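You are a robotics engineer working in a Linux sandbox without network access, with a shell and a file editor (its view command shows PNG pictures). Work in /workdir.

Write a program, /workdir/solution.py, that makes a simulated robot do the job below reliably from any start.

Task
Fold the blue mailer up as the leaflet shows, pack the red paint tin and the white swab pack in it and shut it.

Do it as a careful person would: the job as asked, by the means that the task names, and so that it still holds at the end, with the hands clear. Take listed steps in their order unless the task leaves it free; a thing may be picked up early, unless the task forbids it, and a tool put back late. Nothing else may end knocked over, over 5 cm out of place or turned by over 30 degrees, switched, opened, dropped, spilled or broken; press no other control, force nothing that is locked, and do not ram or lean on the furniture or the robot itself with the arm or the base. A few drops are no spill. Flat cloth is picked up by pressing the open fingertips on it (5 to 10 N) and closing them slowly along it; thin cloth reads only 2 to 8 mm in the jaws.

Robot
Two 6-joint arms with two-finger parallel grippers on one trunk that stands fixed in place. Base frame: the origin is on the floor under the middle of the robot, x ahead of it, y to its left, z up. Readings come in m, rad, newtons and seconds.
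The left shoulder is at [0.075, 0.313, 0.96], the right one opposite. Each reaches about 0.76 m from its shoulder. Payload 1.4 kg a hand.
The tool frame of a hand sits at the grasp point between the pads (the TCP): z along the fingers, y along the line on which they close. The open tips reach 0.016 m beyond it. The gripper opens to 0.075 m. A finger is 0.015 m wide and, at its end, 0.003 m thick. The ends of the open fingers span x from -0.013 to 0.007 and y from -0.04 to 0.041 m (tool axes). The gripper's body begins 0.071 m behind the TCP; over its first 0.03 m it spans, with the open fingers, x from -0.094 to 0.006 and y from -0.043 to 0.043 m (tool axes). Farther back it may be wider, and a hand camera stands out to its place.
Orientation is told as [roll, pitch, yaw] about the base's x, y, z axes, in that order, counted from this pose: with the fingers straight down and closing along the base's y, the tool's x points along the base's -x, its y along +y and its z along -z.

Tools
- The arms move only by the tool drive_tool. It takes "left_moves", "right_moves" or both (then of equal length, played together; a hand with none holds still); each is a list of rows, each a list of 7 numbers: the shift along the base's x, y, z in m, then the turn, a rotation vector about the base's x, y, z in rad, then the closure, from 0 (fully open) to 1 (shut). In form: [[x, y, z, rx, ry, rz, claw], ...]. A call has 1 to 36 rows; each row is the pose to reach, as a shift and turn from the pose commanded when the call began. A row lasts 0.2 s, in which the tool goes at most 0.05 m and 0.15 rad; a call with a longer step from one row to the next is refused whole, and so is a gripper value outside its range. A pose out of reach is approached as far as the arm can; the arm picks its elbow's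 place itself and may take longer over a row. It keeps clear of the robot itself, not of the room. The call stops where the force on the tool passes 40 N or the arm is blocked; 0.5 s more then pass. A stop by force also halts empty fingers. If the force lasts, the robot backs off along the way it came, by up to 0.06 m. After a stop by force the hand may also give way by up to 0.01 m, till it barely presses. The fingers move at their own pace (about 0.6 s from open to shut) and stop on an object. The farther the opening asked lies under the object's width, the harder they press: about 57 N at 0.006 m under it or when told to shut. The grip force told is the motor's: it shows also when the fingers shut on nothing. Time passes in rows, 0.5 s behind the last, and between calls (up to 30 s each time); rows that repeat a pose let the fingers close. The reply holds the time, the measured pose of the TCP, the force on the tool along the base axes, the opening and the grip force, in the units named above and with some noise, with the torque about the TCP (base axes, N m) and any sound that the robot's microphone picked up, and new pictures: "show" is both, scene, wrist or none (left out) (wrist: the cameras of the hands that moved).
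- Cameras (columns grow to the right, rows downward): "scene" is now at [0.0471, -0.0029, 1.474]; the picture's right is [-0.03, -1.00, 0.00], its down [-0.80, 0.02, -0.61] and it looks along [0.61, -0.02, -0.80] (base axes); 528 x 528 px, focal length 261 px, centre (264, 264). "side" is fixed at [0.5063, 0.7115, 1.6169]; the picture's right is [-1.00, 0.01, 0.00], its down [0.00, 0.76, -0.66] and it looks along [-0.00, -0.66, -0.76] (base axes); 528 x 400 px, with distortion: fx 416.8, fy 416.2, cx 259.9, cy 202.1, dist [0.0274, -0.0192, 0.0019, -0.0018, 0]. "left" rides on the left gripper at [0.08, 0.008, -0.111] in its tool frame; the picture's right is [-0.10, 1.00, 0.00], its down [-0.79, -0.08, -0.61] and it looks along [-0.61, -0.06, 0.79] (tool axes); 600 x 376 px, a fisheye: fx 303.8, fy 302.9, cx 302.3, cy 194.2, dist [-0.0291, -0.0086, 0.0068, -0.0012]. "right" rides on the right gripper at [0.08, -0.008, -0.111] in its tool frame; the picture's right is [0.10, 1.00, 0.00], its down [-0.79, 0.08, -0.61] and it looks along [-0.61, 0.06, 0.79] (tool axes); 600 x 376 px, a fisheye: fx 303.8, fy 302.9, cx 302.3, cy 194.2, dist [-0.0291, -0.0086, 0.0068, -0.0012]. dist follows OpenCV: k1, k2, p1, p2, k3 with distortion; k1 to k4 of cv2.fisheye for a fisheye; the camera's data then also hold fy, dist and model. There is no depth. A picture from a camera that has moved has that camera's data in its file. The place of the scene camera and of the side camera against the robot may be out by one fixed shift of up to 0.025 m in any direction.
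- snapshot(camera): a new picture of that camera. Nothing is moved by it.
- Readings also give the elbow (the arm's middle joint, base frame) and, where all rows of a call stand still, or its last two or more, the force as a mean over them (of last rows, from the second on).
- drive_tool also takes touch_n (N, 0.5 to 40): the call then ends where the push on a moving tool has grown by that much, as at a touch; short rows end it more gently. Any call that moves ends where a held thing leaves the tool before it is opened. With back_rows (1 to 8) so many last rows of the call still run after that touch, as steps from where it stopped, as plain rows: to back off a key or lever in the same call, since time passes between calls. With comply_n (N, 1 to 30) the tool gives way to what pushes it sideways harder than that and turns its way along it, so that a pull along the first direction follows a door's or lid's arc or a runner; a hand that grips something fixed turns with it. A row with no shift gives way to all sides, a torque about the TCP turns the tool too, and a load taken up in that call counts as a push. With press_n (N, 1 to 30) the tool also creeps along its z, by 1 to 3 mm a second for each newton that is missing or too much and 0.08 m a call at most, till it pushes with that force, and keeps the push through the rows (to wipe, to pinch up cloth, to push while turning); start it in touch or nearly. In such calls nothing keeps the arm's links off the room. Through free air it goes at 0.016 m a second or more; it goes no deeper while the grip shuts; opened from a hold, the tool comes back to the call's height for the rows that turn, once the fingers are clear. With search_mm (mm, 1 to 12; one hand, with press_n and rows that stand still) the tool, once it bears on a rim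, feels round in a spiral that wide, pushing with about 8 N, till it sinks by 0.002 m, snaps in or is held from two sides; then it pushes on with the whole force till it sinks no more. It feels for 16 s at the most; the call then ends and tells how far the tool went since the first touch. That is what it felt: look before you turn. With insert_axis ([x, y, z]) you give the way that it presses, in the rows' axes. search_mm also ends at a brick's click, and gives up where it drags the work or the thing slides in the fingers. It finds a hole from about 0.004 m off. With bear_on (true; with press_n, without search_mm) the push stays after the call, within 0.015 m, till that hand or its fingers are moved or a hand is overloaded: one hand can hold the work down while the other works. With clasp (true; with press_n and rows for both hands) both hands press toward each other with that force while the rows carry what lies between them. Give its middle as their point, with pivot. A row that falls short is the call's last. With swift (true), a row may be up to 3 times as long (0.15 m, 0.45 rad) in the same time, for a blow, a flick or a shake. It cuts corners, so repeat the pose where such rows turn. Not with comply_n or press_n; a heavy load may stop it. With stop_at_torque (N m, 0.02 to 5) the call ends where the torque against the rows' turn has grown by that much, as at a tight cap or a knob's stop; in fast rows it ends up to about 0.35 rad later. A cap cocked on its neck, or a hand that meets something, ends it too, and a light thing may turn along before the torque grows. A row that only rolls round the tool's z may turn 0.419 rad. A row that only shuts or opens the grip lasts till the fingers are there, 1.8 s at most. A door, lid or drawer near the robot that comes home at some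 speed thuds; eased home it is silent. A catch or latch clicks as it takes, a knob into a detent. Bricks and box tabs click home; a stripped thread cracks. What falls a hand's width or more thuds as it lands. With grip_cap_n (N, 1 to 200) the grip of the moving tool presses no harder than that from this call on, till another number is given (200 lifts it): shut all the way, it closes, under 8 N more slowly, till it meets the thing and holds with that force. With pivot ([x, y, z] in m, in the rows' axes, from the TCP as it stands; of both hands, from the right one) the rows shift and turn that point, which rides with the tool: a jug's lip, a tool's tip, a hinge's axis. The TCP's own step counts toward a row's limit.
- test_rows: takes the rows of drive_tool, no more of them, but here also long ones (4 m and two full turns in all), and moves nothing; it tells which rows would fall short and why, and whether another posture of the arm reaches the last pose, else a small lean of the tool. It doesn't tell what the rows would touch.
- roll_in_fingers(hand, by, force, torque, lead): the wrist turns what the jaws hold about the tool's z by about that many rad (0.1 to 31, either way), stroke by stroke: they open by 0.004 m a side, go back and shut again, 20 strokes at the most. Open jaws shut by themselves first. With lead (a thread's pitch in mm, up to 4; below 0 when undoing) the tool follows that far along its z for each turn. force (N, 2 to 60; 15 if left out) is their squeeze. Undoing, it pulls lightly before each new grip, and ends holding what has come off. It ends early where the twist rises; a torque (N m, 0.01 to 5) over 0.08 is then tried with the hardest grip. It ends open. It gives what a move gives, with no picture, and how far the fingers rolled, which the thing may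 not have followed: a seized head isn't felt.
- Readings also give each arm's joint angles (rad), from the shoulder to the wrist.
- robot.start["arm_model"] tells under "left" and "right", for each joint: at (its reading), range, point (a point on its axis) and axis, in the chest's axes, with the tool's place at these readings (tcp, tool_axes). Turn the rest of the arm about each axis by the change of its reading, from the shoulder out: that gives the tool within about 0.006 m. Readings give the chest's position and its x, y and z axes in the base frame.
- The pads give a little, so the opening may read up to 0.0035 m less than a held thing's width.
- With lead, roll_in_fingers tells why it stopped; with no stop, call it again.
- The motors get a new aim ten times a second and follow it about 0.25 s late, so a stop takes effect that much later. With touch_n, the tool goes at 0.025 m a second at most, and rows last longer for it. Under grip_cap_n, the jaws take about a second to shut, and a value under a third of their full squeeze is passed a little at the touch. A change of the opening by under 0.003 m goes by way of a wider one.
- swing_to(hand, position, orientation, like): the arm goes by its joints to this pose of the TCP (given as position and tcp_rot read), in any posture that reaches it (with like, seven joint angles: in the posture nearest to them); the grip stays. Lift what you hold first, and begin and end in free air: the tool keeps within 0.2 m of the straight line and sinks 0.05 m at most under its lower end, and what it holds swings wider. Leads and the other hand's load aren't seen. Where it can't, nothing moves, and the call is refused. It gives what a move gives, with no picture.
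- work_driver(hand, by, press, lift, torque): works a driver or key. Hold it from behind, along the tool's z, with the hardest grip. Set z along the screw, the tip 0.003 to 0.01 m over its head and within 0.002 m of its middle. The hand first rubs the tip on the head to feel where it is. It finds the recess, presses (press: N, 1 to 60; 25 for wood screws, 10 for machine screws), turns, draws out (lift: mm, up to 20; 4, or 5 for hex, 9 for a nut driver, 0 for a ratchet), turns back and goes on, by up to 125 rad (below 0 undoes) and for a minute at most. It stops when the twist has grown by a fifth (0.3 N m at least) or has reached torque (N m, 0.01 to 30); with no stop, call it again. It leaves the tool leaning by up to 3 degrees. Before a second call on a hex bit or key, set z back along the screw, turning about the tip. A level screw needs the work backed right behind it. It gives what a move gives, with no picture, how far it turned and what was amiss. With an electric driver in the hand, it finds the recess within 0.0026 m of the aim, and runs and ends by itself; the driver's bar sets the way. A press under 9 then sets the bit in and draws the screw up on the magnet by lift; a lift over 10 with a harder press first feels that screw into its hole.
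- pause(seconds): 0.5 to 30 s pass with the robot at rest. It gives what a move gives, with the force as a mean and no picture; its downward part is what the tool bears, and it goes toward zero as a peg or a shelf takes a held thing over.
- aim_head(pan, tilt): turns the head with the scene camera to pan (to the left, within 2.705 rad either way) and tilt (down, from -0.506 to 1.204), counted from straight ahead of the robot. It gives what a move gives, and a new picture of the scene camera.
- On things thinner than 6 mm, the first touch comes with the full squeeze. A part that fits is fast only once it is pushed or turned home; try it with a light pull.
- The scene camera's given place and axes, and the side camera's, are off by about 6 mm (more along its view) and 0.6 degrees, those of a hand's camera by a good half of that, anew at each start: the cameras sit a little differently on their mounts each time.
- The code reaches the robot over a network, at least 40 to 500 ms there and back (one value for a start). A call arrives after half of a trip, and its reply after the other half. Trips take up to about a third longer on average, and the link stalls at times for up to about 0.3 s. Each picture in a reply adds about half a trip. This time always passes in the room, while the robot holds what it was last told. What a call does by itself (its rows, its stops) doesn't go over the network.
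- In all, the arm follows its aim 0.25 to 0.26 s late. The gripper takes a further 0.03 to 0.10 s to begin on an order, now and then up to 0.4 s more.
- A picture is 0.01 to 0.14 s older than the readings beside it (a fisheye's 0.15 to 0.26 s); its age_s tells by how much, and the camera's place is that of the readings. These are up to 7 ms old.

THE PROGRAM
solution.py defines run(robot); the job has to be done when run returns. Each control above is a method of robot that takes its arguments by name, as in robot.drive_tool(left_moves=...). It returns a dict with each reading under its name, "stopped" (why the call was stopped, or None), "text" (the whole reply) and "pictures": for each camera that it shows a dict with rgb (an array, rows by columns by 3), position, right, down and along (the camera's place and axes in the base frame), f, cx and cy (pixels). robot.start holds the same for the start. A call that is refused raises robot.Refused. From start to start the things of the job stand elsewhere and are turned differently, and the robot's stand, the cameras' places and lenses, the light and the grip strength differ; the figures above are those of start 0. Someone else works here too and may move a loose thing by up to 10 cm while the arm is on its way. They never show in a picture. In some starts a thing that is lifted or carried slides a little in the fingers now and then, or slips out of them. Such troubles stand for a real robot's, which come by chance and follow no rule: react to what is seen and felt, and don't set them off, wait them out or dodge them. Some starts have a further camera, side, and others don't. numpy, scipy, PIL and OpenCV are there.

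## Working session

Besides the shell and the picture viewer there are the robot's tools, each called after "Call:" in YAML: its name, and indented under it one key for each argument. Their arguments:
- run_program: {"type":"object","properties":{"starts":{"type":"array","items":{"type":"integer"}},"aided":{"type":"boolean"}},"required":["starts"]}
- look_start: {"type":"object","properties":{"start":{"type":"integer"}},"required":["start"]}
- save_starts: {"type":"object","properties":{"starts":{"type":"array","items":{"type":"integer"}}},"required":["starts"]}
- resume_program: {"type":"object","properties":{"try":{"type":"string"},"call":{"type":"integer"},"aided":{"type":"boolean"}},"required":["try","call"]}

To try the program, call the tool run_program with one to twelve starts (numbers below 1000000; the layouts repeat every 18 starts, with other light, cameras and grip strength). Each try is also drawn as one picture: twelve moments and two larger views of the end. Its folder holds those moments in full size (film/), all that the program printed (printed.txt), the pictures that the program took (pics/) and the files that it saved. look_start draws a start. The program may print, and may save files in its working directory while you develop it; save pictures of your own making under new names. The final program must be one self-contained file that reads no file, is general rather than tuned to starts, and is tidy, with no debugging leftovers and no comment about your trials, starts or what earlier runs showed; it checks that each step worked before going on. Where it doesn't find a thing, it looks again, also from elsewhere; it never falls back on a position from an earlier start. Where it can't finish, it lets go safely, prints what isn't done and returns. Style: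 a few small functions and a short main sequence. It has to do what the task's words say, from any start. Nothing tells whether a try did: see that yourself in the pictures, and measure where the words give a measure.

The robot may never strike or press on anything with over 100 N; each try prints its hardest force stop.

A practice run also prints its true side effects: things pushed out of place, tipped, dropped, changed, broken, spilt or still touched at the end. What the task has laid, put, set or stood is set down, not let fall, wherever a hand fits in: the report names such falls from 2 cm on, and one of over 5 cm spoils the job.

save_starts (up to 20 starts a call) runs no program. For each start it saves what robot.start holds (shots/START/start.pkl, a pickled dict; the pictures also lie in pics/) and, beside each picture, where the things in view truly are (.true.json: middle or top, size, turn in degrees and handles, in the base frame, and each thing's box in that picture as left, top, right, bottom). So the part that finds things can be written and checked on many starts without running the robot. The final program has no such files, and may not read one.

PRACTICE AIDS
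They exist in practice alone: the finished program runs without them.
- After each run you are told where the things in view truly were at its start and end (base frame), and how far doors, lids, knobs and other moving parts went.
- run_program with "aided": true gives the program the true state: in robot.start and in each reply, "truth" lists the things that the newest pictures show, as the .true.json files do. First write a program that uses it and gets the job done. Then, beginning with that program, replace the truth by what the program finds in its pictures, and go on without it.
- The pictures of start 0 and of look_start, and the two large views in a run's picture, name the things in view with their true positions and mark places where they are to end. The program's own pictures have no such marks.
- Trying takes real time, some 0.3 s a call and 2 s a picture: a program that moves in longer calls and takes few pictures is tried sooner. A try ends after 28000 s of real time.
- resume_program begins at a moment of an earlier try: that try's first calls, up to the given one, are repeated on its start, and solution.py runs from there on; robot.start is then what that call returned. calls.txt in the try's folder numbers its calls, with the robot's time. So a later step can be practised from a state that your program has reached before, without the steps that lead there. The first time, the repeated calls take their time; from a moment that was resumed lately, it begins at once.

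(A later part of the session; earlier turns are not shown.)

```bash
cd /workdir; cat dev/core.py; cat dev/devx.py; cat dev/build.py
```

```text
import re

import cv2
import numpy as np
from scipy.ndimage import map_coordinates
from scipy.spatial.transform import Rotation

HANDS = ('left', 'right')
SIDE = {'left': -1, 'right': 1}
DOWN = np.diag([-1.0, 1.0, -1.0])
UP = np.array([0.0, 0.0, 1.0])
TIP = (0, 0, 16)
OPEN = 75.0
APEX_X, APEX_Y = 5.0, 2.0


class Trouble(Exception):
    """A step of the job could not be done."""


# ---------------------------------------------------------------- geometry

def cross(a, b):
    a, b = np.asarray(a, float), np.asarray(b, float)
    return a[..., [1, 2, 0]] * b[..., [2, 0, 1]] - a[..., [2, 0, 1]] * b[..., [1, 2, 0]]


def turn(degrees):
    """Rotation matrix of a rotation vector given in degrees."""
    return cv2.Rodrigues(np.radians(np.array(degrees, float)))[0]


def turn_of(matrix):
    return np.degrees(Rotation.from_matrix(matrix).as_rotvec())


def tool(yaw=0, pitch=0, tilt=0):
    """Hand orientation in the mailer's frame. At zero the fingers point down and close along u,
    with the camera in front. pitch swings the fingertips toward +v, tilt toward +u."""
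    return turn([0, -tilt, 0]) @ turn([pitch, 0, 0]) @ turn([0, 0, 90 + yaw]) @ DOWN


class Way:
    """A point of a path: the point `at` of the tool goes to `place` and presses there with `force`."""

    def __init__(self, place, hand, gap=0, force=(0, 0, 0), at=TIP):
        self.place, self.force, self.at = (np.array(vector, float) for vector in (place, force, at))
        self.hand, self.gap = hand, gap

    def but(self, **changes):
        return Way(**{**vars(self), **changes})

    def moved(self, *shift, **changes):
        return self.but(place=self.place + shift, **changes)


# ---------------------------------------------------------------- arms

class Arm:
    """Kinematics of one arm, with a model of its soft, sticky and slightly bent joints."""
    JOINTS = [0, 1, 3, 4, 5, 6]
    STIFFNESS = np.radians([65, 65, 65, 15, 10, 10])        # N m per degree
    FRICTION = np.array([0.22, 0.68, 0.5, 0.45, 0.5, 0.42])  # degrees of lag
    FLEX = np.array([0.08, 0.09, 0.04, 0.3, 0.2, 0.2])      # degrees per N m, not in the readings

    def __init__(self, name, start):
        model, chest = start['arm_model'][name], np.array(start['chest position']) * 1000
        self.name = name
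        self.zero = np.degrees(model['at'])[self.JOINTS]
        self.range = np.degrees(model['range'])[self.JOINTS]
        self.points = np.array(model['point'])[self.JOINTS] * 1000 + chest
        self.axes = np.array(model['axis'])[self.JOINTS]
        self.axes /= np.linalg.norm(self.axes, axis=1)[:, None]
        self.tcp = np.array(model['tcp']) * 1000 + chest
        self.frame = Rotation.from_matrix(np.array(model['tool_axes']).T).as_matrix()
        self.offset = np.zeros(6)
        self.gap = min(OPEN, start[name + '_width'] * 1000)
        self.read(start)
        self.relax()

    def read(self, reply):
        self.reading = np.degrees(reply[self.name + '_joint angles'])[self.JOINTS]
        self.read_pose = (np.array(reply[self.name + '_position']) * 1000,
                          Rotation.from_euler('xyz', reply[self.name + '_tcp_rot']).as_matrix() @ DOWN)
        self.width = reply[self.name + '_width'] * 1000

    def relax(self):
        """The robot has set its aim to where the hand stands."""
        self.aim, self.goal = self.read_pose, self.reading
        self.slack, self.force, self.at = np.zeros(6), np.zeros(3), np.array(TIP, float)

    def forward(self, q):
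        rot, shift, points, axes = np.eye(3), np.zeros(3), [], []
        for axis, point, angle in zip(self.axes, self.points, q - self.zero):
            points.append(rot @ point + shift)
            axes.append(rot @ axis)
            step = turn(axis * angle)
            shift, rot = shift + rot @ (point - step @ point), rot @ step
        return rot @ self.tcp + shift, rot @ self.frame, np.array(points), np.array(axes)

    def inverse(self, place, hand, q):
        """True joint angles for a pose of the TCP, and by how much it is missed.
        The elbow stays bent, because the stretched arm shakes. At a joint's limit the place counts most."""
        low, high = (self.range + [3, -3]).T + self.offset
        low[2] = 45
        free = np.ones(6, bool)
        for _ in range(40):
            p, rot, points, axes = self.forward(q)
            lever = 200 if free.all() else 40
            miss = np.r_[place - p, lever * np.radians(turn_of(hand @ rot.T))]
            jac = np.vstack([cross(axes, p - points).T, lever * axes.T]) * free
            step = np.degrees(np.linalg.solve(jac.T @ jac + 10 * np.eye(6), jac.T @ miss))
            if np.abs(step).max() < 0.003:
                break
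            blocked = ((q <= low) & (step < 0)) | ((q >= high) & (step > 0))
            free &= ~blocked
            if not blocked.any():
                q = np.clip(q + step * min(1, 20 / np.abs(step).max()), low, high)
        return q, np.linalg.norm(miss)

    def torques(self, q, force, at):
        """Joint torques that the arm's weight brings and that a force at the tool needs."""
        p, rot, points, axes = self.forward(q)
        weight = np.zeros(6)
        for mass, centre, n in ((1.0, points[1:3].mean(0), 2), (1.0, points[2:4].mean(0), 3), (0.35, points[3], 3),
                                (0.35, points[4:].mean(0), 4), (0.8, p + rot @ [-30, 0, -90], 6)):
            weight[:n] -= 9.81 * mass * cross(axes[:n], centre - points[:n])[:, 2]
        return weight / 1000, cross(axes, p + rot @ at - points) @ force / 1000

    def bent(self, q):
        """True joint angles, but for the fixed offsets."""
        weight, push = self.torques(q, self.force, self.at)
        return q + self.FLEX * (weight - push)

    def pose(self, q=None):
        """True pose of the TCP."""
        return self.forward(self.bent(self.reading if q is None else q) + self.offset)[:2]

    def step(self, place, hand, force, at):
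        """Next aim that brings the tool's point `at` truly to `place`, pressing with `force`."""
        q, miss = self.inverse(place - hand @ at, hand, self.bent(self.goal) + self.offset)
        weight, push = self.torques(q, force, at)
        goal = q - self.offset - self.FLEX * (weight - push)
        self.slack = np.clip(self.slack + (goal - self.goal) / 0.15, -1, 1)
        self.goal, self.force, self.at = goal, force, at
        aim = goal + push / self.STIFFNESS + self.FRICTION * self.slack
        return self.forward(np.clip(aim, self.range[:, 0] + 0.5, self.range[:, 1] - 0.5))[:2], miss


# ---------------------------------------------------------------- the mailer

def panels():
    """name: (parent, outward direction, distance of the crease, outline), as the blank lies flat."""
    def both(half):
        return half + [(-u, v) for u, v in half[::-1]]

    table = {
        'base': (None, None, 0, both([(98, -59), (98, 59)])),
        'front': ('base', (0, -1), 59, both([(95, -59), (95, -123), (10.5, -123), (7.5, -115.5), (0.1, -112.5)])),
        'back': ('base', (0, 1), 59, both([(95, 59), (95, 124)])),
        'lid': ('back', (0, 1), 124, both([(87, 124), (87, 239)])),
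        'tuck': ('lid', (0, 1), 239, both([(82, 239), (82, 280), (77, 291), (66, 296)]))}
    ear = [(95, 62.5), (145, 62.5), (148, 65.5), (148, 108), (124, 119.5), (95, 120.5)]
    wing = [(87, 125), (105, 131.5), (118, 143), (130, 158), (142, 177), (142, 215), (87, 231)]
    for hand, s in SIDE.items():
        for name, parent, crease, outline in (
                ('front ear', 'front', 95, [(u, -v) for u, v in ear]),
                ('back ear', 'back', 95, ear),
                ('wing', 'lid', 87, wing),
                ('outer', 'base', 98, [(98, -60), (163.3, -60), (163.3, 60), (98, 60)]),
                ('top', hand + ' outer', 163.3, [(163.3, -56.5), (170, -56.5), (170, 56.5), (163.3, 56.5)]),
                ('inner', hand + ' top', 170, [(170, -56.5), (233, -53.5), (233, 53.5), (170, 56.5)])):
            table[f'{hand} {name}'] = (parent, (s, 0), crease, [(s * u, v) for u, v in outline])
    return table


def outline_points(outline, spacing=5):
    """Points along an outline, the outward normal at each, and which of them are corners."""
    corners = np.array(outline, float)
    sense = np.sign(cv2.contourArea(corners.astype(np.float32), True))
    points, normals, is_corner = [], [], []
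    for a, b in zip(corners, np.roll(corners, -1, 0)):
        length = np.linalg.norm(b - a)
        count = max(1, round(length / spacing))
        for k in range(count):
            points.append([*(a + (b - a) * k / count), 0])
            normals.append([sense * (b - a)[1] / length, -sense * (b - a)[0] / length, 0])
            is_corner.append(k == 0)
    return np.array(points), np.array(normals), np.array(is_corner)


PANELS = panels()
CREASES = [*list(PANELS)[1:], 'base']
OUTLINES = [outline_points(panel[3]) for panel in PANELS.values()]
CORNER = np.concatenate([outline[2] for outline in OUTLINES])
CUTS = np.cumsum([len(outline[0]) for outline in OUTLINES])[:-1]


def panel_frames(angles):
    """For each panel, the rotation and shift from the flat blank to the folded mailer.
    The angle of the base tells how far the whole is tipped back on the foot of its back wall."""
    tipped, foot = turn([-angles.get('base', 0), 0, 0]), np.array([0, 59, 0])
    frames = {'base': (tipped, 1.5 * UP + foot - tipped @ foot)}
    for name in CREASES[:-1]:
        parent, (du, dv), crease, _ = PANELS[name]
        angle = angles.get(name, 0)
        rot, shift = frames[parent]
        fold, pivot = turn([dv * angle, -du * angle, 0]), crease * np.array([du, dv, 0])
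        frames[name] = rot @ fold, shift + rot @ (pivot - fold @ pivot)
    return frames


# ---------------------------------------------------------------- pictures

class Picture:
    """A camera picture, sorted into the mailer's blue, bright background and the rest."""

    def __init__(self, name, data, arm=None):
        self.name, self.data, self.arm = name, data, arm
        self.place = np.array(data['position']) * 1000
        self.axes = np.array([data['right'], data['down'], data['along']], float)
        rgb = data['rgb'].astype(np.float32)
        self.chroma = np.maximum(rgb[..., 2] - rgb[..., 0], -30)
        tint, light = (rgb[..., 2] - rgb[..., 0]) / (rgb.sum(2) + 30), rgb.sum(2)
        self.clear = np.ones(light.shape, np.uint8)
        self.dark = (tint < 0.06) & (light < 0.55 * np.percentile(light, 85))
        if arm:
            self.joints, self.width = arm.bent(arm.reading), arm.width
            self.read_pose, self.model_pose = arm.read_pose, arm.forward(arm.reading)[:2]
            self.hide_fingers()
        self.blue = ((tint > 0.09) * self.clear).astype(np.float32)
        self.ground = ((tint < 0.01) * (light > 0.4 * np.percentile(light, 80)) * self.clear).astype(np.float32)
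        self.vote = (self.blue - self.ground)[::2, ::2]

    def hide_fingers(self):
        place, hand = self.read_pose
        sections = ((16, -9, 3), (-12, -30, 9), (-37, -55, 20), (-55, -94, 28), (-80, -94, 28))
        parts = [[(x, s * (self.width / 2 + y), z) for z, back, thick in sections for x in (6, back)
                  for y in (0, thick)] for s in (-1, 1)]
        parts.append([(x, y, z) for x in (10, -94) for y in np.linspace(-58, 58, 7) for z in (-66, -105)])
        for part in parts:
            pixels = self.project(np.array(part) @ hand.T + place, self.place, self.axes)
            cv2.fillConvexPoly(self.clear, cv2.convexHull(pixels.astype(np.int32)), 0)
        self.clear = cv2.erode(self.clear, np.ones((21, 21), np.uint8))

    def fingertips(self, errors):
        """Pixels of the two fingertips, given the errors of the camera's mount."""
        place, hand = self.read_pose
        tips = np.array([(APEX_X, s * (self.width / 2 + APEX_Y), 16) for s in (-1, 1)]) @ hand.T + place
        return self.project(tips, self.place + hand @ errors[3:6], self.axes @ turn(hand @ errors[:3]).T)

    def find_fingertips(self):
        """Pixels at which the two dark fingers end."""
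        solid = cv2.morphologyEx(self.dark.astype(np.uint8), cv2.MORPH_OPEN, np.ones((3, 3), np.uint8))
        found = []
        for column, row in self.fingertips(np.zeros(6)).astype(int):
            labels = cv2.connectedComponents(solid[row - 35:row + 45, column - 40:column + 40])[1]
            rows, columns = np.nonzero(labels == np.bincount(labels[-1], minlength=2)[1:].argmax() + 1)
            top = rows <= rows.min() + 2 if len(rows) else []
            found.append((columns[top].mean() + column - 40, rows.min() + row - 35) if len(rows) else (np.nan,) * 2)
        return np.array(found)

    def camera(self, errors):
        """True place and axes of the camera, given the errors of its mount and of its arm's joints."""
        if not self.arm:
            return self.place + errors[3:6], self.axes @ turn(errors[:3]).T
        (p0, r0), (p1, r1) = self.model_pose, self.arm.forward(self.joints + errors[6:12])[:2]
        place, hand = self.read_pose
        swing = r1 @ r0.T
        return (place + p1 - p0 + swing @ (self.place - place + hand @ errors[3:6]),
                self.axes @ (swing @ turn(hand @ errors[:3])).T)

    def project(self, points, place, axes):
        data = self.data
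        x, y, z = np.moveaxis((points - place) @ axes.T, -1, 0)
        if data.get('model') == 'fisheye':
            radius = np.hypot(x, y) + 1e-9
            angle = np.arctan2(radius, z)
            scale = angle * np.polyval([*data['dist'][::-1], 1], np.minimum(angle, 1.3) ** 2) / radius
        else:
            scale = 1 / np.maximum(z, 1)
        return np.stack([data['cx'] + data['f'] * x * scale, data['cy'] + data.get('fy', data['f']) * y * scale], -1)

    def cover(self, pixels, scale=1.0):
        """Mask of the mailer's panels, whose outline points lie at these pixels."""
        mask = np.zeros(np.ceil(np.array(self.blue.shape) * scale).astype(int), np.uint8)
        for outline in np.split(np.clip(pixels * scale * 8, -3e4, 3e4).astype(np.int32), CUTS):
            cv2.fillPoly(mask, [outline], 1, shift=3)
        return mask

    def find_edges(self, pixels, normals, reach):
        """Along each normal, the distance to where blue gives way to background, and whether it does."""
        span = np.arange(-reach.max() - 4, reach.max() + 4, 0.5)
        where = pixels[:, None] + span[:, None] * normals[:, None]
        chroma, blue, ground = (map_coordinates(layer, [where[..., 1], where[..., 0]], order=1)
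                                for layer in (self.chroma, self.blue, self.ground))
        fall = (chroma[:, 6:-10] - chroma[:, 10:-6]) * (blue[:, 3:-13] > 0.5)
        fall *= (np.maximum(ground[:, 13:-3], ground[:, 16:]) > 0.5) * (np.abs(span[8:-8]) <= reach[:, None])
        best = (fall / (1 + (span[8:-8] / reach[:, None]) ** 2)).argmax(1)
        return span[8:-8][best], fall.max(1) > 5


class Belief:
    """Kalman estimate of the arms' and cameras' errors, the mailer's pose and its crease angles."""
< truncated lines 305-444 >
... hand @ at - origin) @ frame

    def here(self, name, at=None):
        """The last path point of a hand."""
        arm, (origin, frame) = self.arms[name], self.belief.frame()
        place, hand = arm.pose(arm.goal)
        at = arm.at if at is None else np.array(at, float)
        return Way((place + hand @ at - origin) @ frame, frame.T @ hand, arm.gap, arm.force @ frame, at)

    def leg(self, ends, speed):
        """Aims, row by row, for the hands to go straight to these path points together."""
        origin, frame = self.belief.frame()
        starts = {name: self.here(name, end.at) for name, end in ends.items()}
        swings = {name: turn_of(end.hand @ starts[name].hand.T) for name, end in ends.items()}
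        count = int(np.ceil(max(max(np.linalg.norm(end.place - starts[name].place) / speed,
                                    np.linalg.norm(swings[name]) / min(6.5, speed * 0.6),
                                    np.linalg.norm(end.force - starts[name].force) / 2.5, 0.1)
                                for name, end in ends.items())))
        rows = []
        for share in np.arange(1, count + 1) / count:
            row = {}
            for name, end in ends.items():
                arm, start = self.arms[name], starts[name]
                place = start.place + share * (end.place - start.place)
                force = start.force + share * (end.force - start.force)
                aim, miss = arm.step(origin + frame @ place, frame @ turn(share * swings[name]) @ start.hand,
                                     frame @ force, start.at)
                self.note_miss(name, miss)
                arm.gap = start.gap + share * (end.gap - start.gap)
                row[name] = (*aim, arm.gap)
            rows.append(row)
        return rows

    def note_miss(self, name, miss):
        pass

    def move(self, speed=30, hold=0, **paths):
        """Drive the hands along paths, point by point together; speed is in mm a row."""
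        options = {key: paths.pop(key) for key in list(paths) if key not in HANDS}
        rows = []
        for i in range(max(map(len, paths.values()))):
            rows += self.leg({name: path[i] for name, path in paths.items() if i < len(path)},
                             speed[min(i, len(speed) - 1)] if np.ndim(speed) else speed)
        last, fine = {name: (*self.arms[name].aim, self.arms[name].gap) for name in paths}, []
        for row in rows + [{}] * hold:
            row = {**last, **row}
            swings = {name: turn_of(row[name][1] @ last[name][1].T) for name in row}
            count = int(1 + max(max(np.linalg.norm(row[name][0] - last[name][0]) / 48,
                                    np.linalg.norm(swings[name]) / 8.4) for name in row))
            for share in np.arange(1, count + 1) / count:
                fine.append({name: (last[name][0] + share * (row[name][0] - last[name][0]),
                                    turn(share * swings[name]) @ last[name][1], row[name][2]) for name in row})
            last = row
        for i in range(0, len(fine), 36):
            self.send(fine[i:i + 36], options)

    def send(self, rows, options):
        """One call of the robot. Card that gives way between the fingers ends it early: then go on."""
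        stay = {name: (*arm.aim, arm.gap) for name, arm in self.arms.items()}
        for _ in range(4):
            moves = {}
            for name in rows[0]:
                place, hand = self.arms[name].aim
                moves[name + '_moves'] = [[*map(float, (row[name][0] - place) / 1000),
                                           *map(float, np.radians(turn_of(row[name][1] @ hand.T))),
                                           float(np.clip(1 - row[name][2] / OPEN, 0, 1))] for row in rows]
            reply = self.reply = self.robot.drive_tool(**moves, **options)
            for name, arm in self.arms.items():
                arm.read(reply)
                arm.aim = arm.read_pose if reply['stopped'] else rows[-1].get(name, stay[name])[:2]
            done = re.search(r'row (\d+).*left the tool', reply['stopped'] or '')
            if not done:
                break
            rows = [{**stay, **row} for row in rows[max(0, int(done[1]) - 2):]]
        if reply['stopped']:
            for arm in self.arms.values():
                arm.relax()
        if reply['stopped'] or 'out of reach' in reply['text']:
            raise Trouble('a hand was stopped')

    def settle(self):
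        """With both hands in free air, take out what is left between the aims and the hands."""
        for arm in self.arms.values():
            (p0, r0), (p1, r1) = arm.forward(arm.goal)[:2], arm.forward(arm.reading)[:2]
            if np.linalg.norm(p1 - p0) > 3.5:
                arm.aim, arm.goal = (arm.aim[0] + p1 - p0, r1 @ r0.T @ arm.aim[1]), arm.reading

    def picture(self, name):
        return Picture(name, self.robot.snapshot(camera=name)['pictures'][name], self.arms.get(name))

    def look(self, *cameras, rough=False):
        """Fit the belief to new pictures; returns how many outline points agree in each."""
        self.pictures = [self.picture(name) for name in cameras]
        support = [self.belief.update([picture], rough)[0] for picture in self.pictures]
        self.recalibrate()
        return support

    def recalibrate(self):
        for name, arm in self.arms.items():
            arm.offset = self.belief.mean[Belief.CAMERA[name][6:]]


def find_blank(worker):
    """First guess at the flat blank's pose from the scene camera, then a fit to its outline."""
    belief, picture = worker.belief, worker.picture('scene')
    count, labels, stats, _ = cv2.connectedComponentsWithStats(picture.blue.astype(np.uint8))
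    if count < 2:
        return False
    rows, columns = np.nonzero(labels == 1 + stats[1:, cv2.CC_STAT_AREA].argmax())
    data = picture.data
    rays = np.c_[(columns - data['cx']) / data['f'], (rows - data['cy']) / data['f'], np.ones(len(rows))] @ picture.axes
    depths = (belief.mean[belief.POSE[2]] - picture.place[2]) / np.minimum(rays[:, 2], -0.1)
    middle = np.average(picture.place + depths[:, None] * rays, axis=0, weights=depths ** 3)
    guesses = []
    for yaw in range(-180, 180, 6):
        x = belief.mean.copy()
        x[belief.POSE[[0, 1, 3]]] = *(middle - turn(yaw * UP) @ [0, 55, 0])[:2], yaw
        guesses.append((belief.overlap(picture, x), *x[belief.POSE[[0, 1, 3]]]))
    belief.reset(belief.POSE[[0, 1, 3]], max(guesses)[1:], [30, 30, 6])
    return belief.update([picture], rough=True)[0] > 120


# ---------------------------------------------------------------- the things to pack

ITEMS = {'tin': (120, 52, 19), 'swab pack': (82, 50, 20)}


def find_item(belief, picture, item, height=0):
    """Middle (u, v) of an item that lies at this height and the direction of its length, or None."""
    length, width, thickness = ITEMS[item]
    (origin, frame), (place, axes) = belief.frame(), belief.camera(picture)
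    grid = np.stack(np.meshgrid(np.arange(-700, 700, 2.0), np.arange(-300, 450, 2.0), height + thickness / 2), -1)[:, :, 0]
    points = grid @ frame.T + origin
    pixels = picture.project(points, place, axes).astype(np.float32)
    seen = cv2.remap(picture.clear, pixels, None, cv2.INTER_NEAREST) * ((points - place) @ axes[2] > 30) > 0
    rgb = cv2.remap(cv2.blur(picture.data['rgb'], (2, 2)), pixels + 0.5, None, cv2.INTER_LINEAR).astype(np.float32)
    light = rgb.sum(2) + 30
    redness, tint = (rgb[..., 0] - rgb[..., 1]) / light, (rgb[..., 2] - rgb[..., 0]) / light
    desk = seen & (tint < -0.02) & (np.hypot(grid[..., 0], 2 * grid[..., 1] - 200) < 480)
    if desk.sum() < 500:
        return None
    redness, light = redness - np.median(redness[desk]), light / np.median(light[desk])
    if item == 'tin':
        mark = body = redness > 0.11
    else:
        mark = (redness < -0.07) & (rgb[..., 1] > rgb[..., 2] + 3)
        body = mark | (tint > np.median(tint[desk]) + 0.035) & (tint < 0.05) & (light > 0.6)
    mask = cv2.morphologyEx((body & seen).astype(np.uint8), cv2.MORPH_OPEN, np.ones((3, 3), np.uint8))
    mask = cv2.morphologyEx(mask, cv2.MORPH_CLOSE, np.ones((7, 7), np.uint8))
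    best = (0.5, None)
    for contour in cv2.findContours(mask, cv2.RETR_EXTERNAL, cv2.CHAIN_APPROX_SIMPLE)[0]:
        (column, row), sides, angle = cv2.minAreaRect(contour)
        middle = grid[0, 0, :2] + [2 * column, 2 * row]
        angle += 90 * (sides[1] > sides[0])
        eye = ((place - origin) @ frame - [*middle, height]) @ turn(angle * UP)
        misfit = np.abs(np.log((2 * np.sort(sides)[::-1] + 2) / ([length, width] + thickness * np.abs(eye[:2] / eye[2])))).sum()
        inside = cv2.drawContours(np.zeros_like(mask), [contour], 0, 1, -1) > 0 if misfit < best[0] else None
        if inside is not None and mark[inside].mean() > 0.04:
            best = misfit, (*middle, angle)
    return best[1]


# ---------------------------------------------------------------- dev hooks
import pickle
np.set_printoptions(precision=1, suppress=True, linewidth=200)
_Worker = Worker
class Worker(_Worker):
    def __init__(s, robot):
        s.out = open('out.txt', 'w'); s.states = {}; s.pics = []; s.t = robot.start['time']; s.dry = 'DRY' in globals(); s.tr = {}; s.misses = {}
        if 'STATE' in globals():
            s.robot = robot; d = pickle.loads(STATE); s.arms = {}; s.belief = Belief(); n = len(d['B'][0]); s.belief.mean[:n], s.belief.cov[:n, :n] = d['B']
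            for h in HANDS: s.arms[h] = Arm.__new__(Arm); s.arms[h].__dict__.update(d[h])
            s.__dict__.update(d.get('extra', {}))
            if hasattr(s, 'pinch_'): s.pinch = Way(**s.pinch_)
        else: _Worker.__init__(s, robot)
        s.truth(robot.start)
        if not hasattr(s, 'holder'): s.holder = None
        if s.dry: SPOTS.update({k: (np.array(s.tr[n]['centre']) * 1000, s.tr[n]['yaw']) for k, n in (('tin', 'red paint tin'), ('swab pack', 'white swab pack'))})
    def p(s, *a): print(*a, file=s.out, flush=True)
    def truth(s, r):
        t = r.get('truth') or []
        s.seen = {x['name']: x for x in (t['things'] if isinstance(t, dict) else t)}; s.tr.update(s.seen)
    def save(s):
        if s.dry: return
        ex = {k: v for k, v in s.__dict__.items() if k in ('memo','holder')}
        if hasattr(s, 'pinch'): ex['pinch_'] = vars(s.pinch)
        s.states[round(s.t, 1)] = pickle.dumps(dict(B=(s.belief.mean, s.belief.cov), extra=ex, **{h: s.arms[h].__dict__ for h in HANDS}))
        pickle.dump(s.states, open('states.pkl', 'wb'))
    def note_miss(s, name, miss):
        if miss > 1: s.misses[name] = max(s.misses.get(name, 0), miss)
    def send(s, rows, options):
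        try: _Worker.send(s, rows, options); err = None
        except Trouble as e: err = e
        r = s.reply; s.t = r['time']; fr = s.belief.frame()[1]
        f = lambda v: ','.join('%.0f' % x for x in v).replace('-0', '0'); line = f't={s.t:.1f}'
        for h in rows[0]:
            w = s.here(h); a = s.arms[h]; held = h == getattr(s, 'holder', None) and len(rows[0]) > 1
            line += f" {h[0].upper()}" + ('' if held else f" {f(s.tip(h, w.at))}") + f" e {f(s.tip(h, w.at) - w.place)}" + ('' if held else f" F {f(-np.array(r[h + '_contact_force']) @ fr)} w{a.width:.0f}") + (' MISS %.0f' % s.misses.pop(h) if h in s.misses else '')
        s.p(line)
        extra = [l[:230] for l in r['text'].split('\n') if l and not l.startswith(('left_', 'right_', 'time', 'chest', 'head', 'stops so far', 'left joints', 'right joints', 'stopped in'))]
        if extra or r['stopped']: s.p('   >>', (r['stopped'] or '')[:200], extra)
        s.save()
        if err: raise err
    def picture(s, name):
        if s.dry: return None
        r = s.robot.snapshot(camera=name); s.truth(r); s.last_pic = p = Picture(name, r['pictures'][name], s.arms.get(name))
        s.pics.append(p); s.allseen.update(s.seen); return p
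    allseen = {}
    def angles_true(s):
        d = {n[12:].replace(' wall', '').replace(' lid wing', ' wing').replace(' flap', ''): t['now'] for n, t in s.allseen.items() if 'now' in t}
        if 'blue mailer' in s.allseen: d['base'] = s.allseen['blue mailer'].get('tilt', 0)
        return d
    def look(s, *cams, **kw):
        if s.dry: s.pictures = []; return [200] * len(cams)
        s.allseen = {}; s.pics = []; before = (s.belief.mean.copy(), s.belief.cov.copy())
        sup = _Worker.look(s, *cams, **kw); m = s.allseen.get('blue mailer', {}); T = s.angles_true(); A = s.belief.angles()
        s.p('LOOK', cams, sup, s.belief.mean[Belief.POSE], 'true', m.get('centre'), m.get('yaw'), ' '.join(f"{''.join(x[0] for x in k.split()) if ' ' in k else k}={A[k]:.0f}/{T.get(k, '?')}" for k in CREASES if abs(A[k]) > 2 or abs(T.get(k, 0)) > 2))
        s.n = getattr(s, 'n', 0) + 1
        pickle.dump(dict(before=before, after=s.belief.mean, T=T, m=m, kw=kw, pics=[(p.name, p.data, dict(p.arm.__dict__) if p.arm else None) for p in s.pics]), open(f'look{s.t:06.1f}_{s.n}.pkl', 'wb'))
        s.save(); return sup
    def snap(s, *cams):
        if s.dry: return
        s.allseen = {}
        for c in cams: s.truth(s.robot.snapshot(camera=c)); s.allseen.update(s.seen)
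        m = s.allseen.get('blue mailer', {})
        T = s.angles_true(); old = s.__dict__.setdefault('oldT', {}); new = {k: v for k, v in sorted(T.items()) if abs(v - old.get(k, 0)) > 1.2}; old.update(new)
        s.p('SNAP', m.get('centre', [])[:2], m.get('yaw'), ' '.join(f"{''.join(x[0] for x in k.split()) if ' ' in k else k}={v:.0f}" for k, v in new.items()))
_find_blank = find_blank
def find_blank(w):
    if w.dry:
        m = w.tr['blue mailer']; w.belief.mean[Belief.POSE] = m['centre'][0] * 1000, m['centre'][1] * 1000, 740, m['yaw']; return True
    ok = _find_blank(w); m = w.tr.get('blue mailer', {}); w.p('FIND', ok, w.belief.mean[Belief.POSE], m.get('centre'), m.get('yaw')); return ok

if 'DRY' in globals(): Belief.fit_mount = lambda *a: None
HINT = {}
def hint(way, **angles):
    HINT[tuple(np.round(np.abs(way.place), 3))] = {k.replace('_', ' '): v for k, v in angles.items()}; return way

if 'DRY' in globals():
    SPOTS = {}
    def find_item(belief, picture, item, height=0):
        o, f = belief.frame(); p, yaw = SPOTS[item]; q = (p - o) @ f
        return q[0], q[1], yaw - belief.mean[Belief.POSE[3]]
# python3 dev/build.py EXP [RUN TIME]  -> solution.py = core + devx + steps + EXP
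import sys,pickle,glob,os
rd=lambda n: open(f'/workdir/dev/{n}.py').read()
src=rd('core')+rd('devx')
if len(sys.argv)>2:
    d=sorted(glob.glob(f'/workdir/runs/{sys.argv[2]}*'))[0]; st=pickle.load(open(d+'/states.pkl','rb')); t=float(sys.argv[3]); k=min(st,key=lambda x:abs(x-t))
    src+=f'\nSTATE={st[k]!r}\n'
    print(os.path.basename(d),k,[l.strip() for l in open(d+'/calls.txt') if abs(float(l.split()[1])-k)<0.11])
open('/workdir/solution.py','w').write(src+(rd('steps') if os.path.exists('/workdir/dev/steps.py') else '')+'\n'+rd(sys.argv[1]))
```

```bash
cd /workdir; sed -n 328,378p dev/steps.py; echo ------; sed -n 300,446p dev/core.py
```

```text
def raise_front_wall(worker, name):
    """The other hand lays the lid back so that the base rears up; this one takes the front wall and stands it up."""
    belief, other = worker.belief, OTHER[name]
    worker.move(speed=(30, 15, 12), **{other: sided(name, topple_path()), name: sided(name, [Way((215, -40, 190), tool(70, 20, -25), OPEN)])})
    worker.move(**{other: unpress(worker, other) + sided(other, [Way((220, 110, 150), tool(60, 20, -20))])}, hold=1)
    belief.expect('back', 69, 6)
    belief.expect('base', 69, 6)
    belief.loosen(6, 3)
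    worker.look(name, 'scene', rough=True)
    base = belief.angles()['base']
    go(worker, name, [grasp_front(base, 0, OPEN, depth=-30), grasp_front(base, 0, OPEN)], speed=(30, 15))
    go(worker, name, [grasp_front(base, 0)], hold=2)
    go(worker, name, [grasp_front(tipped, front, press=2) for tipped, front in (
        (base - 10, 15), (base - 20, 35), (base - 30, 52), (20, 75), (10, 90), (0, 105), (0, 88))], speed=12)
    belief.expect('base', 0, 0.1)
    belief.expect('front', 88, 3)
    belief.expect('back', 68, 5)
    anchor(worker, name)
    carry(worker)
    go(worker, other, [ASIDE], hold=1)


def straighten_back_wall(worker, name):
    """Push the back wall, which the folding has opened, upright again by the lid's flat wing."""
    path = [nudge(slope) for slope in (60, 75, 85, 95)]
    go(worker, name, unloaded([path[0].moved(90, 0, 30), path[0].moved(50, 10, 15)]) + path, speed=(30, 20, 20, 12))
    worker.snap('scene')
    go(worker, name, unloaded([path[1], path[0].moved(110, 0, 30)]), speed=(12, 20))
    worker.belief.expect('back', 82, 4)


def prebend_side(worker, name):
    """With a fingertip under the side wall: bend it up once, so that it stays raised, and come back under it."""
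    path = raise_path()
    low = path[0].moved(40, 0, 0)
    work(worker, name, path, speed=12)
    work(worker, name, unloaded(path[-2::-1] + [low, low.moved(0, 20, 70)]), speed=15)
    worker.belief.expect(name + ' outer', 41, 5)
    straighten_back_wall(worker, name)
    go(worker, name, unloaded([low.moved(0, 20, 70), UNDER.moved(35, -5, 5), UNDER.moved(0, 0, 2)]), speed=(30, 20, 12))


def anchor(worker, name):
    """Note how the front wall sits in the hand that pinches it."""
    rot, shift = panel_frames(worker.belief.angles())['front']
    hand = worker.belief.frame()[1].T @ worker.arms[name].pose()[1]
    worker.holder, worker.pinch = name, Way((worker.tip(name) - shift) @ rot, rot.T @ hand)


------
        return span[8:-8][best], fall.max(1) > 5


class Belief:
    """Kalman estimate of the arms' and cameras' errors, the mailer's pose and its crease angles."""
    CAMERA = {'left': np.arange(12), 'right': np.arange(12, 24), 'scene': np.arange(24, 30)}
    SHAKE, TRUNK, POSE = np.arange(30, 36), np.arange(36, 42), np.arange(42, 46)
    BLEED = {'left': 46, 'right': 47, 'scene': 48}
    ANGLES = np.arange(49, 49 + len(CREASES))

    def __init__(self):
        hand = [0.3] * 3 + [3, 3, 5] + [2, 1, 1, 3, 2, 2.5]
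        scene, trunk = [0.7] * 3 + [14] * 3, [0.5, 0.7, 3, 4, 4, 4]
        spread = hand * 2 + scene + [0] * 6 + trunk + [0, 0, 20, 0] + [0.15, 0.15, 0.3] + [0.05] * len(CREASES)
        self.mean, self.cov = np.zeros(len(spread)), np.diag(np.square(spread))
        self.mean[self.POSE] = 400, 0, 740, -90
        self.mean[list(self.BLEED.values())] = 0.1, 0.1, 1.2
        self.mean[self.TRUNK[1]] = 0.7
        self.random = np.random.default_rng(0)

    def angles(self, x=None):
        return dict(zip(CREASES, (self.mean if x is None else x)[self.ANGLES]))

    def from_room(self, place, axes, x):
        """A pose in the room, in the frame that the arms stand in."""
        swing, chest = turn(x[self.TRUNK[:3]]), 960 * UP
        return swing @ (place - chest) + chest + x[self.TRUNK[3:]], swing @ axes

    def frame(self, x=None):
        """Origin and axes of the mailer: u to its right, v toward its lid, w up."""
        x = self.mean if x is None else x
        return self.from_room(x[self.POSE[:3]], turn(x[self.POSE[3]] * UP), x)

    def reset(self, index, value, spread):
        self.cov[index, :] = self.cov[:, index] = 0
        self.mean[index], self.cov[index, index] = value, np.square(spread)

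    def expect(self, crease, angle, spread):
        self.reset(self.ANGLES[CREASES.index(crease)], angle, spread)

    def loosen(self, shift, yaw):
        index = self.POSE[[0, 1, 3]]
        self.cov[index, index] += np.square([shift, shift, yaw])

    def camera(self, picture, x=None):
        x = self.mean if x is None else x
        errors = x[self.CAMERA[picture.name]]
        if picture.arm:
            return picture.camera(errors + np.r_[np.zeros(6), x[self.SHAKE]])
        place, axes = picture.camera(errors)
        place, axes = self.from_room(place, axes.T, x)
        return place, axes.T

    def pixels(self, picture, x, outward=0):
        """Where the outlines of the panels' visible faces lie in a picture."""
        place, axes = self.camera(picture, x)
        origin, frame = self.frame(x)
        eye, points = (place - origin) @ frame, []
        for (rot, shift), (flat, normals, _) in zip(panel_frames(self.angles(x)).values(), OUTLINES):
            face = 1.5 * np.clip((eye - shift) @ rot[:, 2] / 1.5, -1, 1)
            points.append((flat + outward * normals + face * UP) @ rot.T + shift)
        return picture.project(np.concatenate(points) @ frame.T + origin, place, axes)

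    def overlap(self, picture, x):
        return float(picture.vote[picture.cover(self.pixels(picture, x), 0.5) > 0].sum())

    def search(self, pictures, root, rounds=7, count=70):
        """Rough fit: the state, in units of its spread, at which the panels best cover the blue."""
        centre, width, best = np.zeros(len(root)), 1.0, (-np.inf, None)
        for _ in range(rounds):
            tries = centre + width * self.random.standard_normal((count, len(root)))
            tries[0] = centre
            scores = np.array([sum(self.overlap(p, self.mean + root @ z) for p in pictures) for z in tries])
            order = np.argsort(-scores)
            best = max(best, (scores[order[0]], tries[order[0]]), key=lambda pair: pair[0])
            centre, width = (tries[order[:5]].mean(0) + best[1]) / 2, width * 0.65
        return best[1]

    def edge_terms(self, picture, x, root, reach):
        """Misfit of the mailer's outline in a picture (pixels) and its derivative by the state."""
        pixels = self.pixels(picture, x)
        along = np.concatenate([np.roll(p, -1, 0) - p for p in np.split(pixels, CUTS)])
        normals = along[:, ::-1] * [1, -1] / (np.linalg.norm(along, axis=1)[:, None] + 1e-9)
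        normals *= np.where(((self.pixels(picture, x, 1) - pixels) * normals).sum(1) < 0, -1, 1)[:, None]
        free = 1 - picture.cover(pixels).astype(np.float32)
        use = ~CORNER & (np.linalg.norm(along, axis=1) > 0.5)
        for distance in (2.5, 5):
            use &= map_coordinates(free, (pixels + distance * normals).T[::-1], order=0) > 0
        jac = np.zeros((use.sum(), len(x)))
        if not use.any():
            return np.zeros(0), jac
        for i in np.r_[self.CAMERA[picture.name], self.SHAKE, self.TRUNK, self.POSE, self.ANGLES]:
            moved = self.pixels(picture, x + 0.01 * np.eye(len(x))[i])
            jac[:, i] = ((moved - pixels) * normals)[use].sum(1) / 0.01
        jac[:, self.BLEED[picture.name]] = -1
        jac, pixels = jac @ root, pixels - x[self.BLEED[picture.name]] * normals
        reach = np.minimum(reach, 3 + 3 * np.linalg.norm(jac, axis=1))
        misfit, found = picture.find_edges(pixels[use], normals[use], reach)
        return misfit[found], jac[found]

    def fit_mount(self, pictures):
        """Place a hand's camera by where it sees that hand's own open fingertips."""
        picture, index = pictures[0], self.CAMERA[pictures[0].name][:6]
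        seen = np.nanmedian([p.find_fingertips() for p in pictures], axis=0)
        expected, jac = picture.fingertips(self.mean[index]), np.zeros((4, len(self.mean)))
        for i, change in zip(index, np.eye(6)):
            jac[:, i] = (picture.fingertips(self.mean[index] + 0.1 * change) - expected).ravel() / 0.1
        misfit, spread = (seen - expected).ravel(), jac @ self.cov @ jac.T + 2 * np.eye(4)
        if misfit @ np.linalg.solve(spread, misfit) < 30:
            gain = self.cov @ jac.T @ np.linalg.inv(spread)
            self.mean, self.cov = self.mean + gain @ misfit, self.cov - gain @ jac @ self.cov

    def update(self, pictures, rough=False):
        """Fit the state to pictures. Returns how many outline points of each agree with it."""
        self.reset(self.SHAKE, 0, 0.15)
        values, vectors = np.linalg.eigh(self.cov)
        root = vectors * np.sqrt(np.maximum(values, 0))
        z = self.search(pictures, root) if rough else np.zeros(len(root))
        for reach in (18, 12, 8, 5, 3, 3):
            terms = [self.edge_terms(picture, self.mean + root @ z, root, reach) for picture in pictures]
            misfit, jac = (np.concatenate(part) for part in zip(*terms))
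            step = np.zeros(len(z))
            for _ in range(5):
                weight = 0.3 / (1 + ((misfit - jac @ step) / max(0.8, reach / 5)) ** 2) / max(1, reach / 5) ** 2
                normal = jac.T @ (jac * weight[:, None]) + np.eye(len(z))
                step = np.linalg.solve(normal, jac.T @ (weight * misfit) - z)
            z = z + step
        self.mean, self.cov = self.mean + root @ z, root @ np.linalg.solve(normal, root.T)
        return [int((np.abs(misfit) < 1.5).sum()) for misfit, _ in terms]


# ---------------------------------------------------------------- the robot

class Worker:
    """Moves both hands in the mailer's frame and keeps the belief up to date."""

    def __init__(self, robot):
        self.robot = robot
        self.arms = {name: Arm(name, robot.start) for name in HANDS}
        self.belief = Belief()

    def tip(self, name, at=TIP):
        """Where a point of a hand truly is, in the mailer's frame."""
        (place, hand), (origin, frame) = self.arms[name].pose(), self.belief.frame()
        return (place + hand @ at - origin) @ frame

    def here(self, name, at=None):
```

```bash
cd /workdir; for e in e21 e22 e24 e28 e29 e30; do echo "== $e"; cat dev/$e.py; done; cat dev/mon.py; ls runs | tail -5; cat $(ls -d runs/* | tail -1)/out.txt | cut -c1-170
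```

```text
== e21
def run(robot):
    w=Worker(robot); B=w.belief
    if w.dry:
        B.expect('right wing',27,5); B.expect('back',82,1); w.move(**both([ASIDE]))
    raise_front_wall(w,'left')
    w.look('right','scene',rough=True)
    for name in ('right','left'):
        if name=='left': take_hold(w,'right'); B.loosen(3,1); w.look('left','scene')
        for wall in ('back','front'):
            fold_ear(w,name,wall)
        B.expect('back',68,6); B.loosen(4,2); w.look(name,'scene',rough=True)
        carry(w,OTHER[name],350,0)
== e22
def run(robot):
    w=Worker(robot); B=w.belief
    if w.dry:
        for k,a in {'back':68,'front':88,'left front ear':90,'left back ear':90,'right front ear':90,'right back ear':90,'right wing':27}.items(): B.expect(k,a,1)
        w.move(left=sided('left',[ASIDE]), right=[grasp_front(0,91)])
    B.loosen(3,2); w.look('left','scene'); anchor(w,'right'); carry(w)
    for name in ('left','right'):
        if name=='right':
            take_hold(w,'left'); B.loosen(3,2); w.look('right','scene'); anchor(w,'left'); carry(w)
            open_wing(w,'right'); B.expect('right wing',10,8)
        get_under_side(w,name)
        if name=='left': prebend_side(w,name)
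        if not roll_side(w,name): return
        for k,a in {' outer':90,' top':82,' inner':97}.items(): B.expect(name+k,a,3)
        B.loosen(3,1); w.look(name,'scene')
== e24
def run(robot):
    w=Worker(robot); B=w.belief; name='right'
    for k,a in {' outer':90,' top':82,' inner':97}.items(): B.expect('left'+k,a,3)
    B.loosen(3,1); w.look('left','scene')
    take_hold(w,'left'); B.loosen(3,2); w.look('right','scene'); anchor(w,'left'); carry(w)
    open_wing(w,'right'); B.expect('right wing',10,8)
    get_under_side(w,name)
    w.p(roll_side(w,name))
    for k,a in {' outer':90,' top':82,' inner':97}.items(): B.expect(name+k,a,3)
    B.loosen(3,1); w.look(name,'scene')
== e28
def run(robot):
    w=Worker(robot); B=w.belief
    B.expect('back',86,2)
    if w.dry:
        global holds; holds=lambda *a: True
        for k,a in {'front':88,'left front ear':90,'left back ear':90,'right front ear':90,'right back ear':90,'right wing':12}.items(): B.expect(k,a,1)
        for n in HANDS:
            for k,a in {' outer':90,' top':82,' inner':97}.items(): B.expect(n+k,a,3)
        w.move(right=[ASIDE], left=sided('left',[grasp_front(0,88)])); anchor(w,'left')
    carry(w,380); release_front(w); B.loosen(3,1); w.look('left','right','scene')
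    w.move(**both([AWAY])); pack(w,'left','tin',3); pack(w,'right','swab pack',22)
    B.loosen(3,1); w.look('left','right','scene')
    take_hold(w,'left'); B.loosen(3,2); w.look('right','scene'); anchor(w,'left'); carry(w,380)
    fold_wing(w,'right'); w.look('right','scene')
    take_hold(w,'right'); B.loosen(3,2); w.look('left','scene'); anchor(w,'right'); carry(w,380)
    fold_wing(w,'left'); w.look('left','scene')
    fold_tuck(w,'left'); B.loosen(8,3); w.look('left','scene',rough=True)
== e29
def run(robot):
    w=Worker(robot); B=w.belief
    if w.dry:
        for k,a in {'back':86,'front':88,'left front ear':90,'left back ear':90,'right front ear':90,'right back ear':90,'right wing':12}.items(): B.expect(k,a,1)
        for n in HANDS:
            for k,a in {' outer':90,' top':82,' inner':97}.items(): B.expect(n+k,a,3)
        w.move(right=[ASIDE], left=sided('left',[grasp_front(0,88)])); anchor(w,'left')
    fold_wing(w,'right',False); w.look('right','scene')
    take_hold(w,'right'); B.loosen(3,2); w.look('left','scene'); anchor(w,'right'); carry(w,380)
    fold_wing(w,'left',True); w.look('left','scene')
    fold_tuck(w,'left'); B.loosen(8,3); w.look('left','right','scene',rough=True); w.snap('side')
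    shut_lid(w,'right'); B.loosen(5,2); w.look('left','right','scene',rough=True); w.snap('side')
== e30
def run(robot):
    w=Worker(robot); B=w.belief
    crease_lid(w,'left'); B.loosen(5,2); w.look('left','scene',rough=True); w.snap('side')
    go(w,'left',[Way((250,-70,120),tool(110,25,-20),OPEN)])
    shut_lid(w,'right'); B.loosen(5,2); w.look('left','right','scene',rough=True); w.snap('side')
#!/usr/bin/env python3
# usage: mon.py RUN cols scale names...   (names: prefix of pics, or 'all', or cam name, or a:b index slice with cam)
import sys,glob,os
from PIL import Image, ImageDraw
run=sys.argv[1]
run=sorted(glob.glob('/workdir/runs/*'))[-1] if run=='last' else glob.glob(f'/workdir/runs/{run}*')[0]
cols=int(sys.argv[2]); sc=float(sys.argv[3]); fs=[]
allf=[f for f in sorted(glob.glob(run+'/pics/*.png')) if not os.path.basename(f).startswith('000')]
for a in sys.argv[4:]:
    if a=='list': print(' '.join(os.path.basename(f)[:-4] for f in allf)); sys.exit()
    if '@' in a:
        cam,sl=a.split('@'); L=[f for f in allf if cam in os.path.basename(f)]; fs+=eval(f'L[{sl}]') if ':' in sl else [L[int(i)] for i in sl.split(',')]
    else: fs+=[f for f in allf if a=='all' or a in os.path.basename(f)]
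ims=[]
for f in fs:
    im=Image.open(f).convert('RGB'); n=os.path.basename(f)[:-4]
    if 'left' in n or 'right' in n: im=im.rotate(180).crop((60,0,540,376))
    elif 'scene' in n: im=im.crop((124,130,404,350)).resize((480,376),Image.LANCZOS)
    else: im=im.crop((120,90,440,340)).resize((480,376),Image.LANCZOS)
    im=im.resize((int(480*sc),int(376*sc)),Image.LANCZOS); ImageDraw.Draw(im).text((3,3),n,fill=(255,0,0)); ims.append(im)
w,h=ims[0].size; W=Image.new('RGB',(w*min(cols,len(ims)),h*((len(ims)+cols-1)//cols)))
for i,im in enumerate(ims): W.paste(im,(w*(i%cols),h*(i//cols)))
W.save('/workdir/pics/a.png')
063_start10
064_start10
065_start10
066_start10
067_start10
t=555.4 L -54,-18,161 e 3,4,15 F -1,-1,-3 w2 MISS 4
SNAP [0.368, -0.005] -89.0 back=91 front=84 lbe=90 lfe=90 li=101 lo=90 lt=78 lw=94 lid=36 rt=81 rw=94 tuck=30
t=559.3 L -57,28,181 e -2,0,4 F 1,1,0 w2 MISS 4
SNAP [0.369, -0.004] -91.0 lid=13 tuck=59
t=565.1 L -206,-1,109 e -1,-1,-1 F 1,3,0 w0 MISS 5
LOOK ('left', 'scene') [63, 317] [376.3  -2.7 740.9 -90.3] true [0.369, -0.004, 0.741] -91.0 front=87/? back=88/? lid=16/12.6 tuck=55/56.8 lfe=78/89.5 lbe=92/? lw=95/94.0
SNAP [0.369, -0.004] -91.0 rfe=90 ri=98 ro=90 tuck=57
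t=571.7 L -249,-69,122 e 1,1,2 F -2,-2,0 w75
t=576.4 R 11,45,162 e 3,1,-1 F 2,-5,-1 w75
t=578.5 R 12,14,143 e 4,5,-3 F 2,-5,-4 w75
t=580.3 R 13,7,139 e 5,15,7 F -1,-3,-10 w75
SNAP [0.369, -0.004] -91.0 lid=36 tuck=53
t=582.5 R 14,6,139 e 6,14,7 F -2,-3,-11 w75
SNAP [0.369, -0.004] -91.0 
t=584.6 R 14,5,138 e 6,13,7 F -3,-2,-13 w75
SNAP [0.369, -0.004] -91.0 
t=586.7 R 15,5,138 e 7,13,7 F -4,-3,-14 w75
SNAP [0.369, -0.004] -91.0 tuck=52
t=588.8 R 15,4,137 e 7,12,6 F -3,-4,-17 w75
SNAP [0.369, -0.004] -91.0 lid=38
t=592.0 R 12,-1,132 e 4,28,35 F -3,1,-17 w75
SNAP [0.369, -0.004] -91.0 lid=41
t=594.8 R 10,5,138 e 3,16,10 F -2,2,-1 w75
LOOK ('left', 'right', 'scene') [117, 53, 260] [373.3  -2.6 741.3 -90.1] true [0.367, -0.003, 0.741] -91.0 front=87/84.1 back=87/91.2 lid=39/35.1 tuck=47/53.6 lfe=77/? lb
t=602.1 R 7,-58,124 e 0,6,8 F -1,0,-3 w75
SNAP [0.367, -0.003] -92.0 lid=32 tuck=57
t=606.2 R 1,-18,120 e -7,23,27 F 0,1,-10 w58
SNAP [0.357, 0.005] -96.0 base=10 lid=30 tuck=87
t=609.8 R -5,-14,107 e -12,33,35 F 0,1,-11 w59
SNAP [0.364, 0.007] -98.0 base=20 lid=47 tuck=85
t=613.7 R 6,6,111 e -1,20,22 F -3,2,-8 w75
SNAP [0.345, 0.01] -100.0 base=0 lid=34 tuck=57
t=617.9 R 6,17,106 e -2,34,38 F -3,3,-18 w75
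SNAP [0.345, 0.01] -100.0 lid=28 tuck=71
t=624.5 R 209,1,191 e 4,0,1 F 1,-1,-1 w0
LOOK ('left', 'right', 'scene') [76, 163, 205] [340.3  -6.1 741.  -88.1] true [0.334, -0.006, 0.741] -89.0 front=87/? back=87/? lid=84/19.2 tuck=84/53.7 lfe=77/89.5 lbe=9
SNAP [0.334, -0.006] -89.0 lid=19 tuck=54
```

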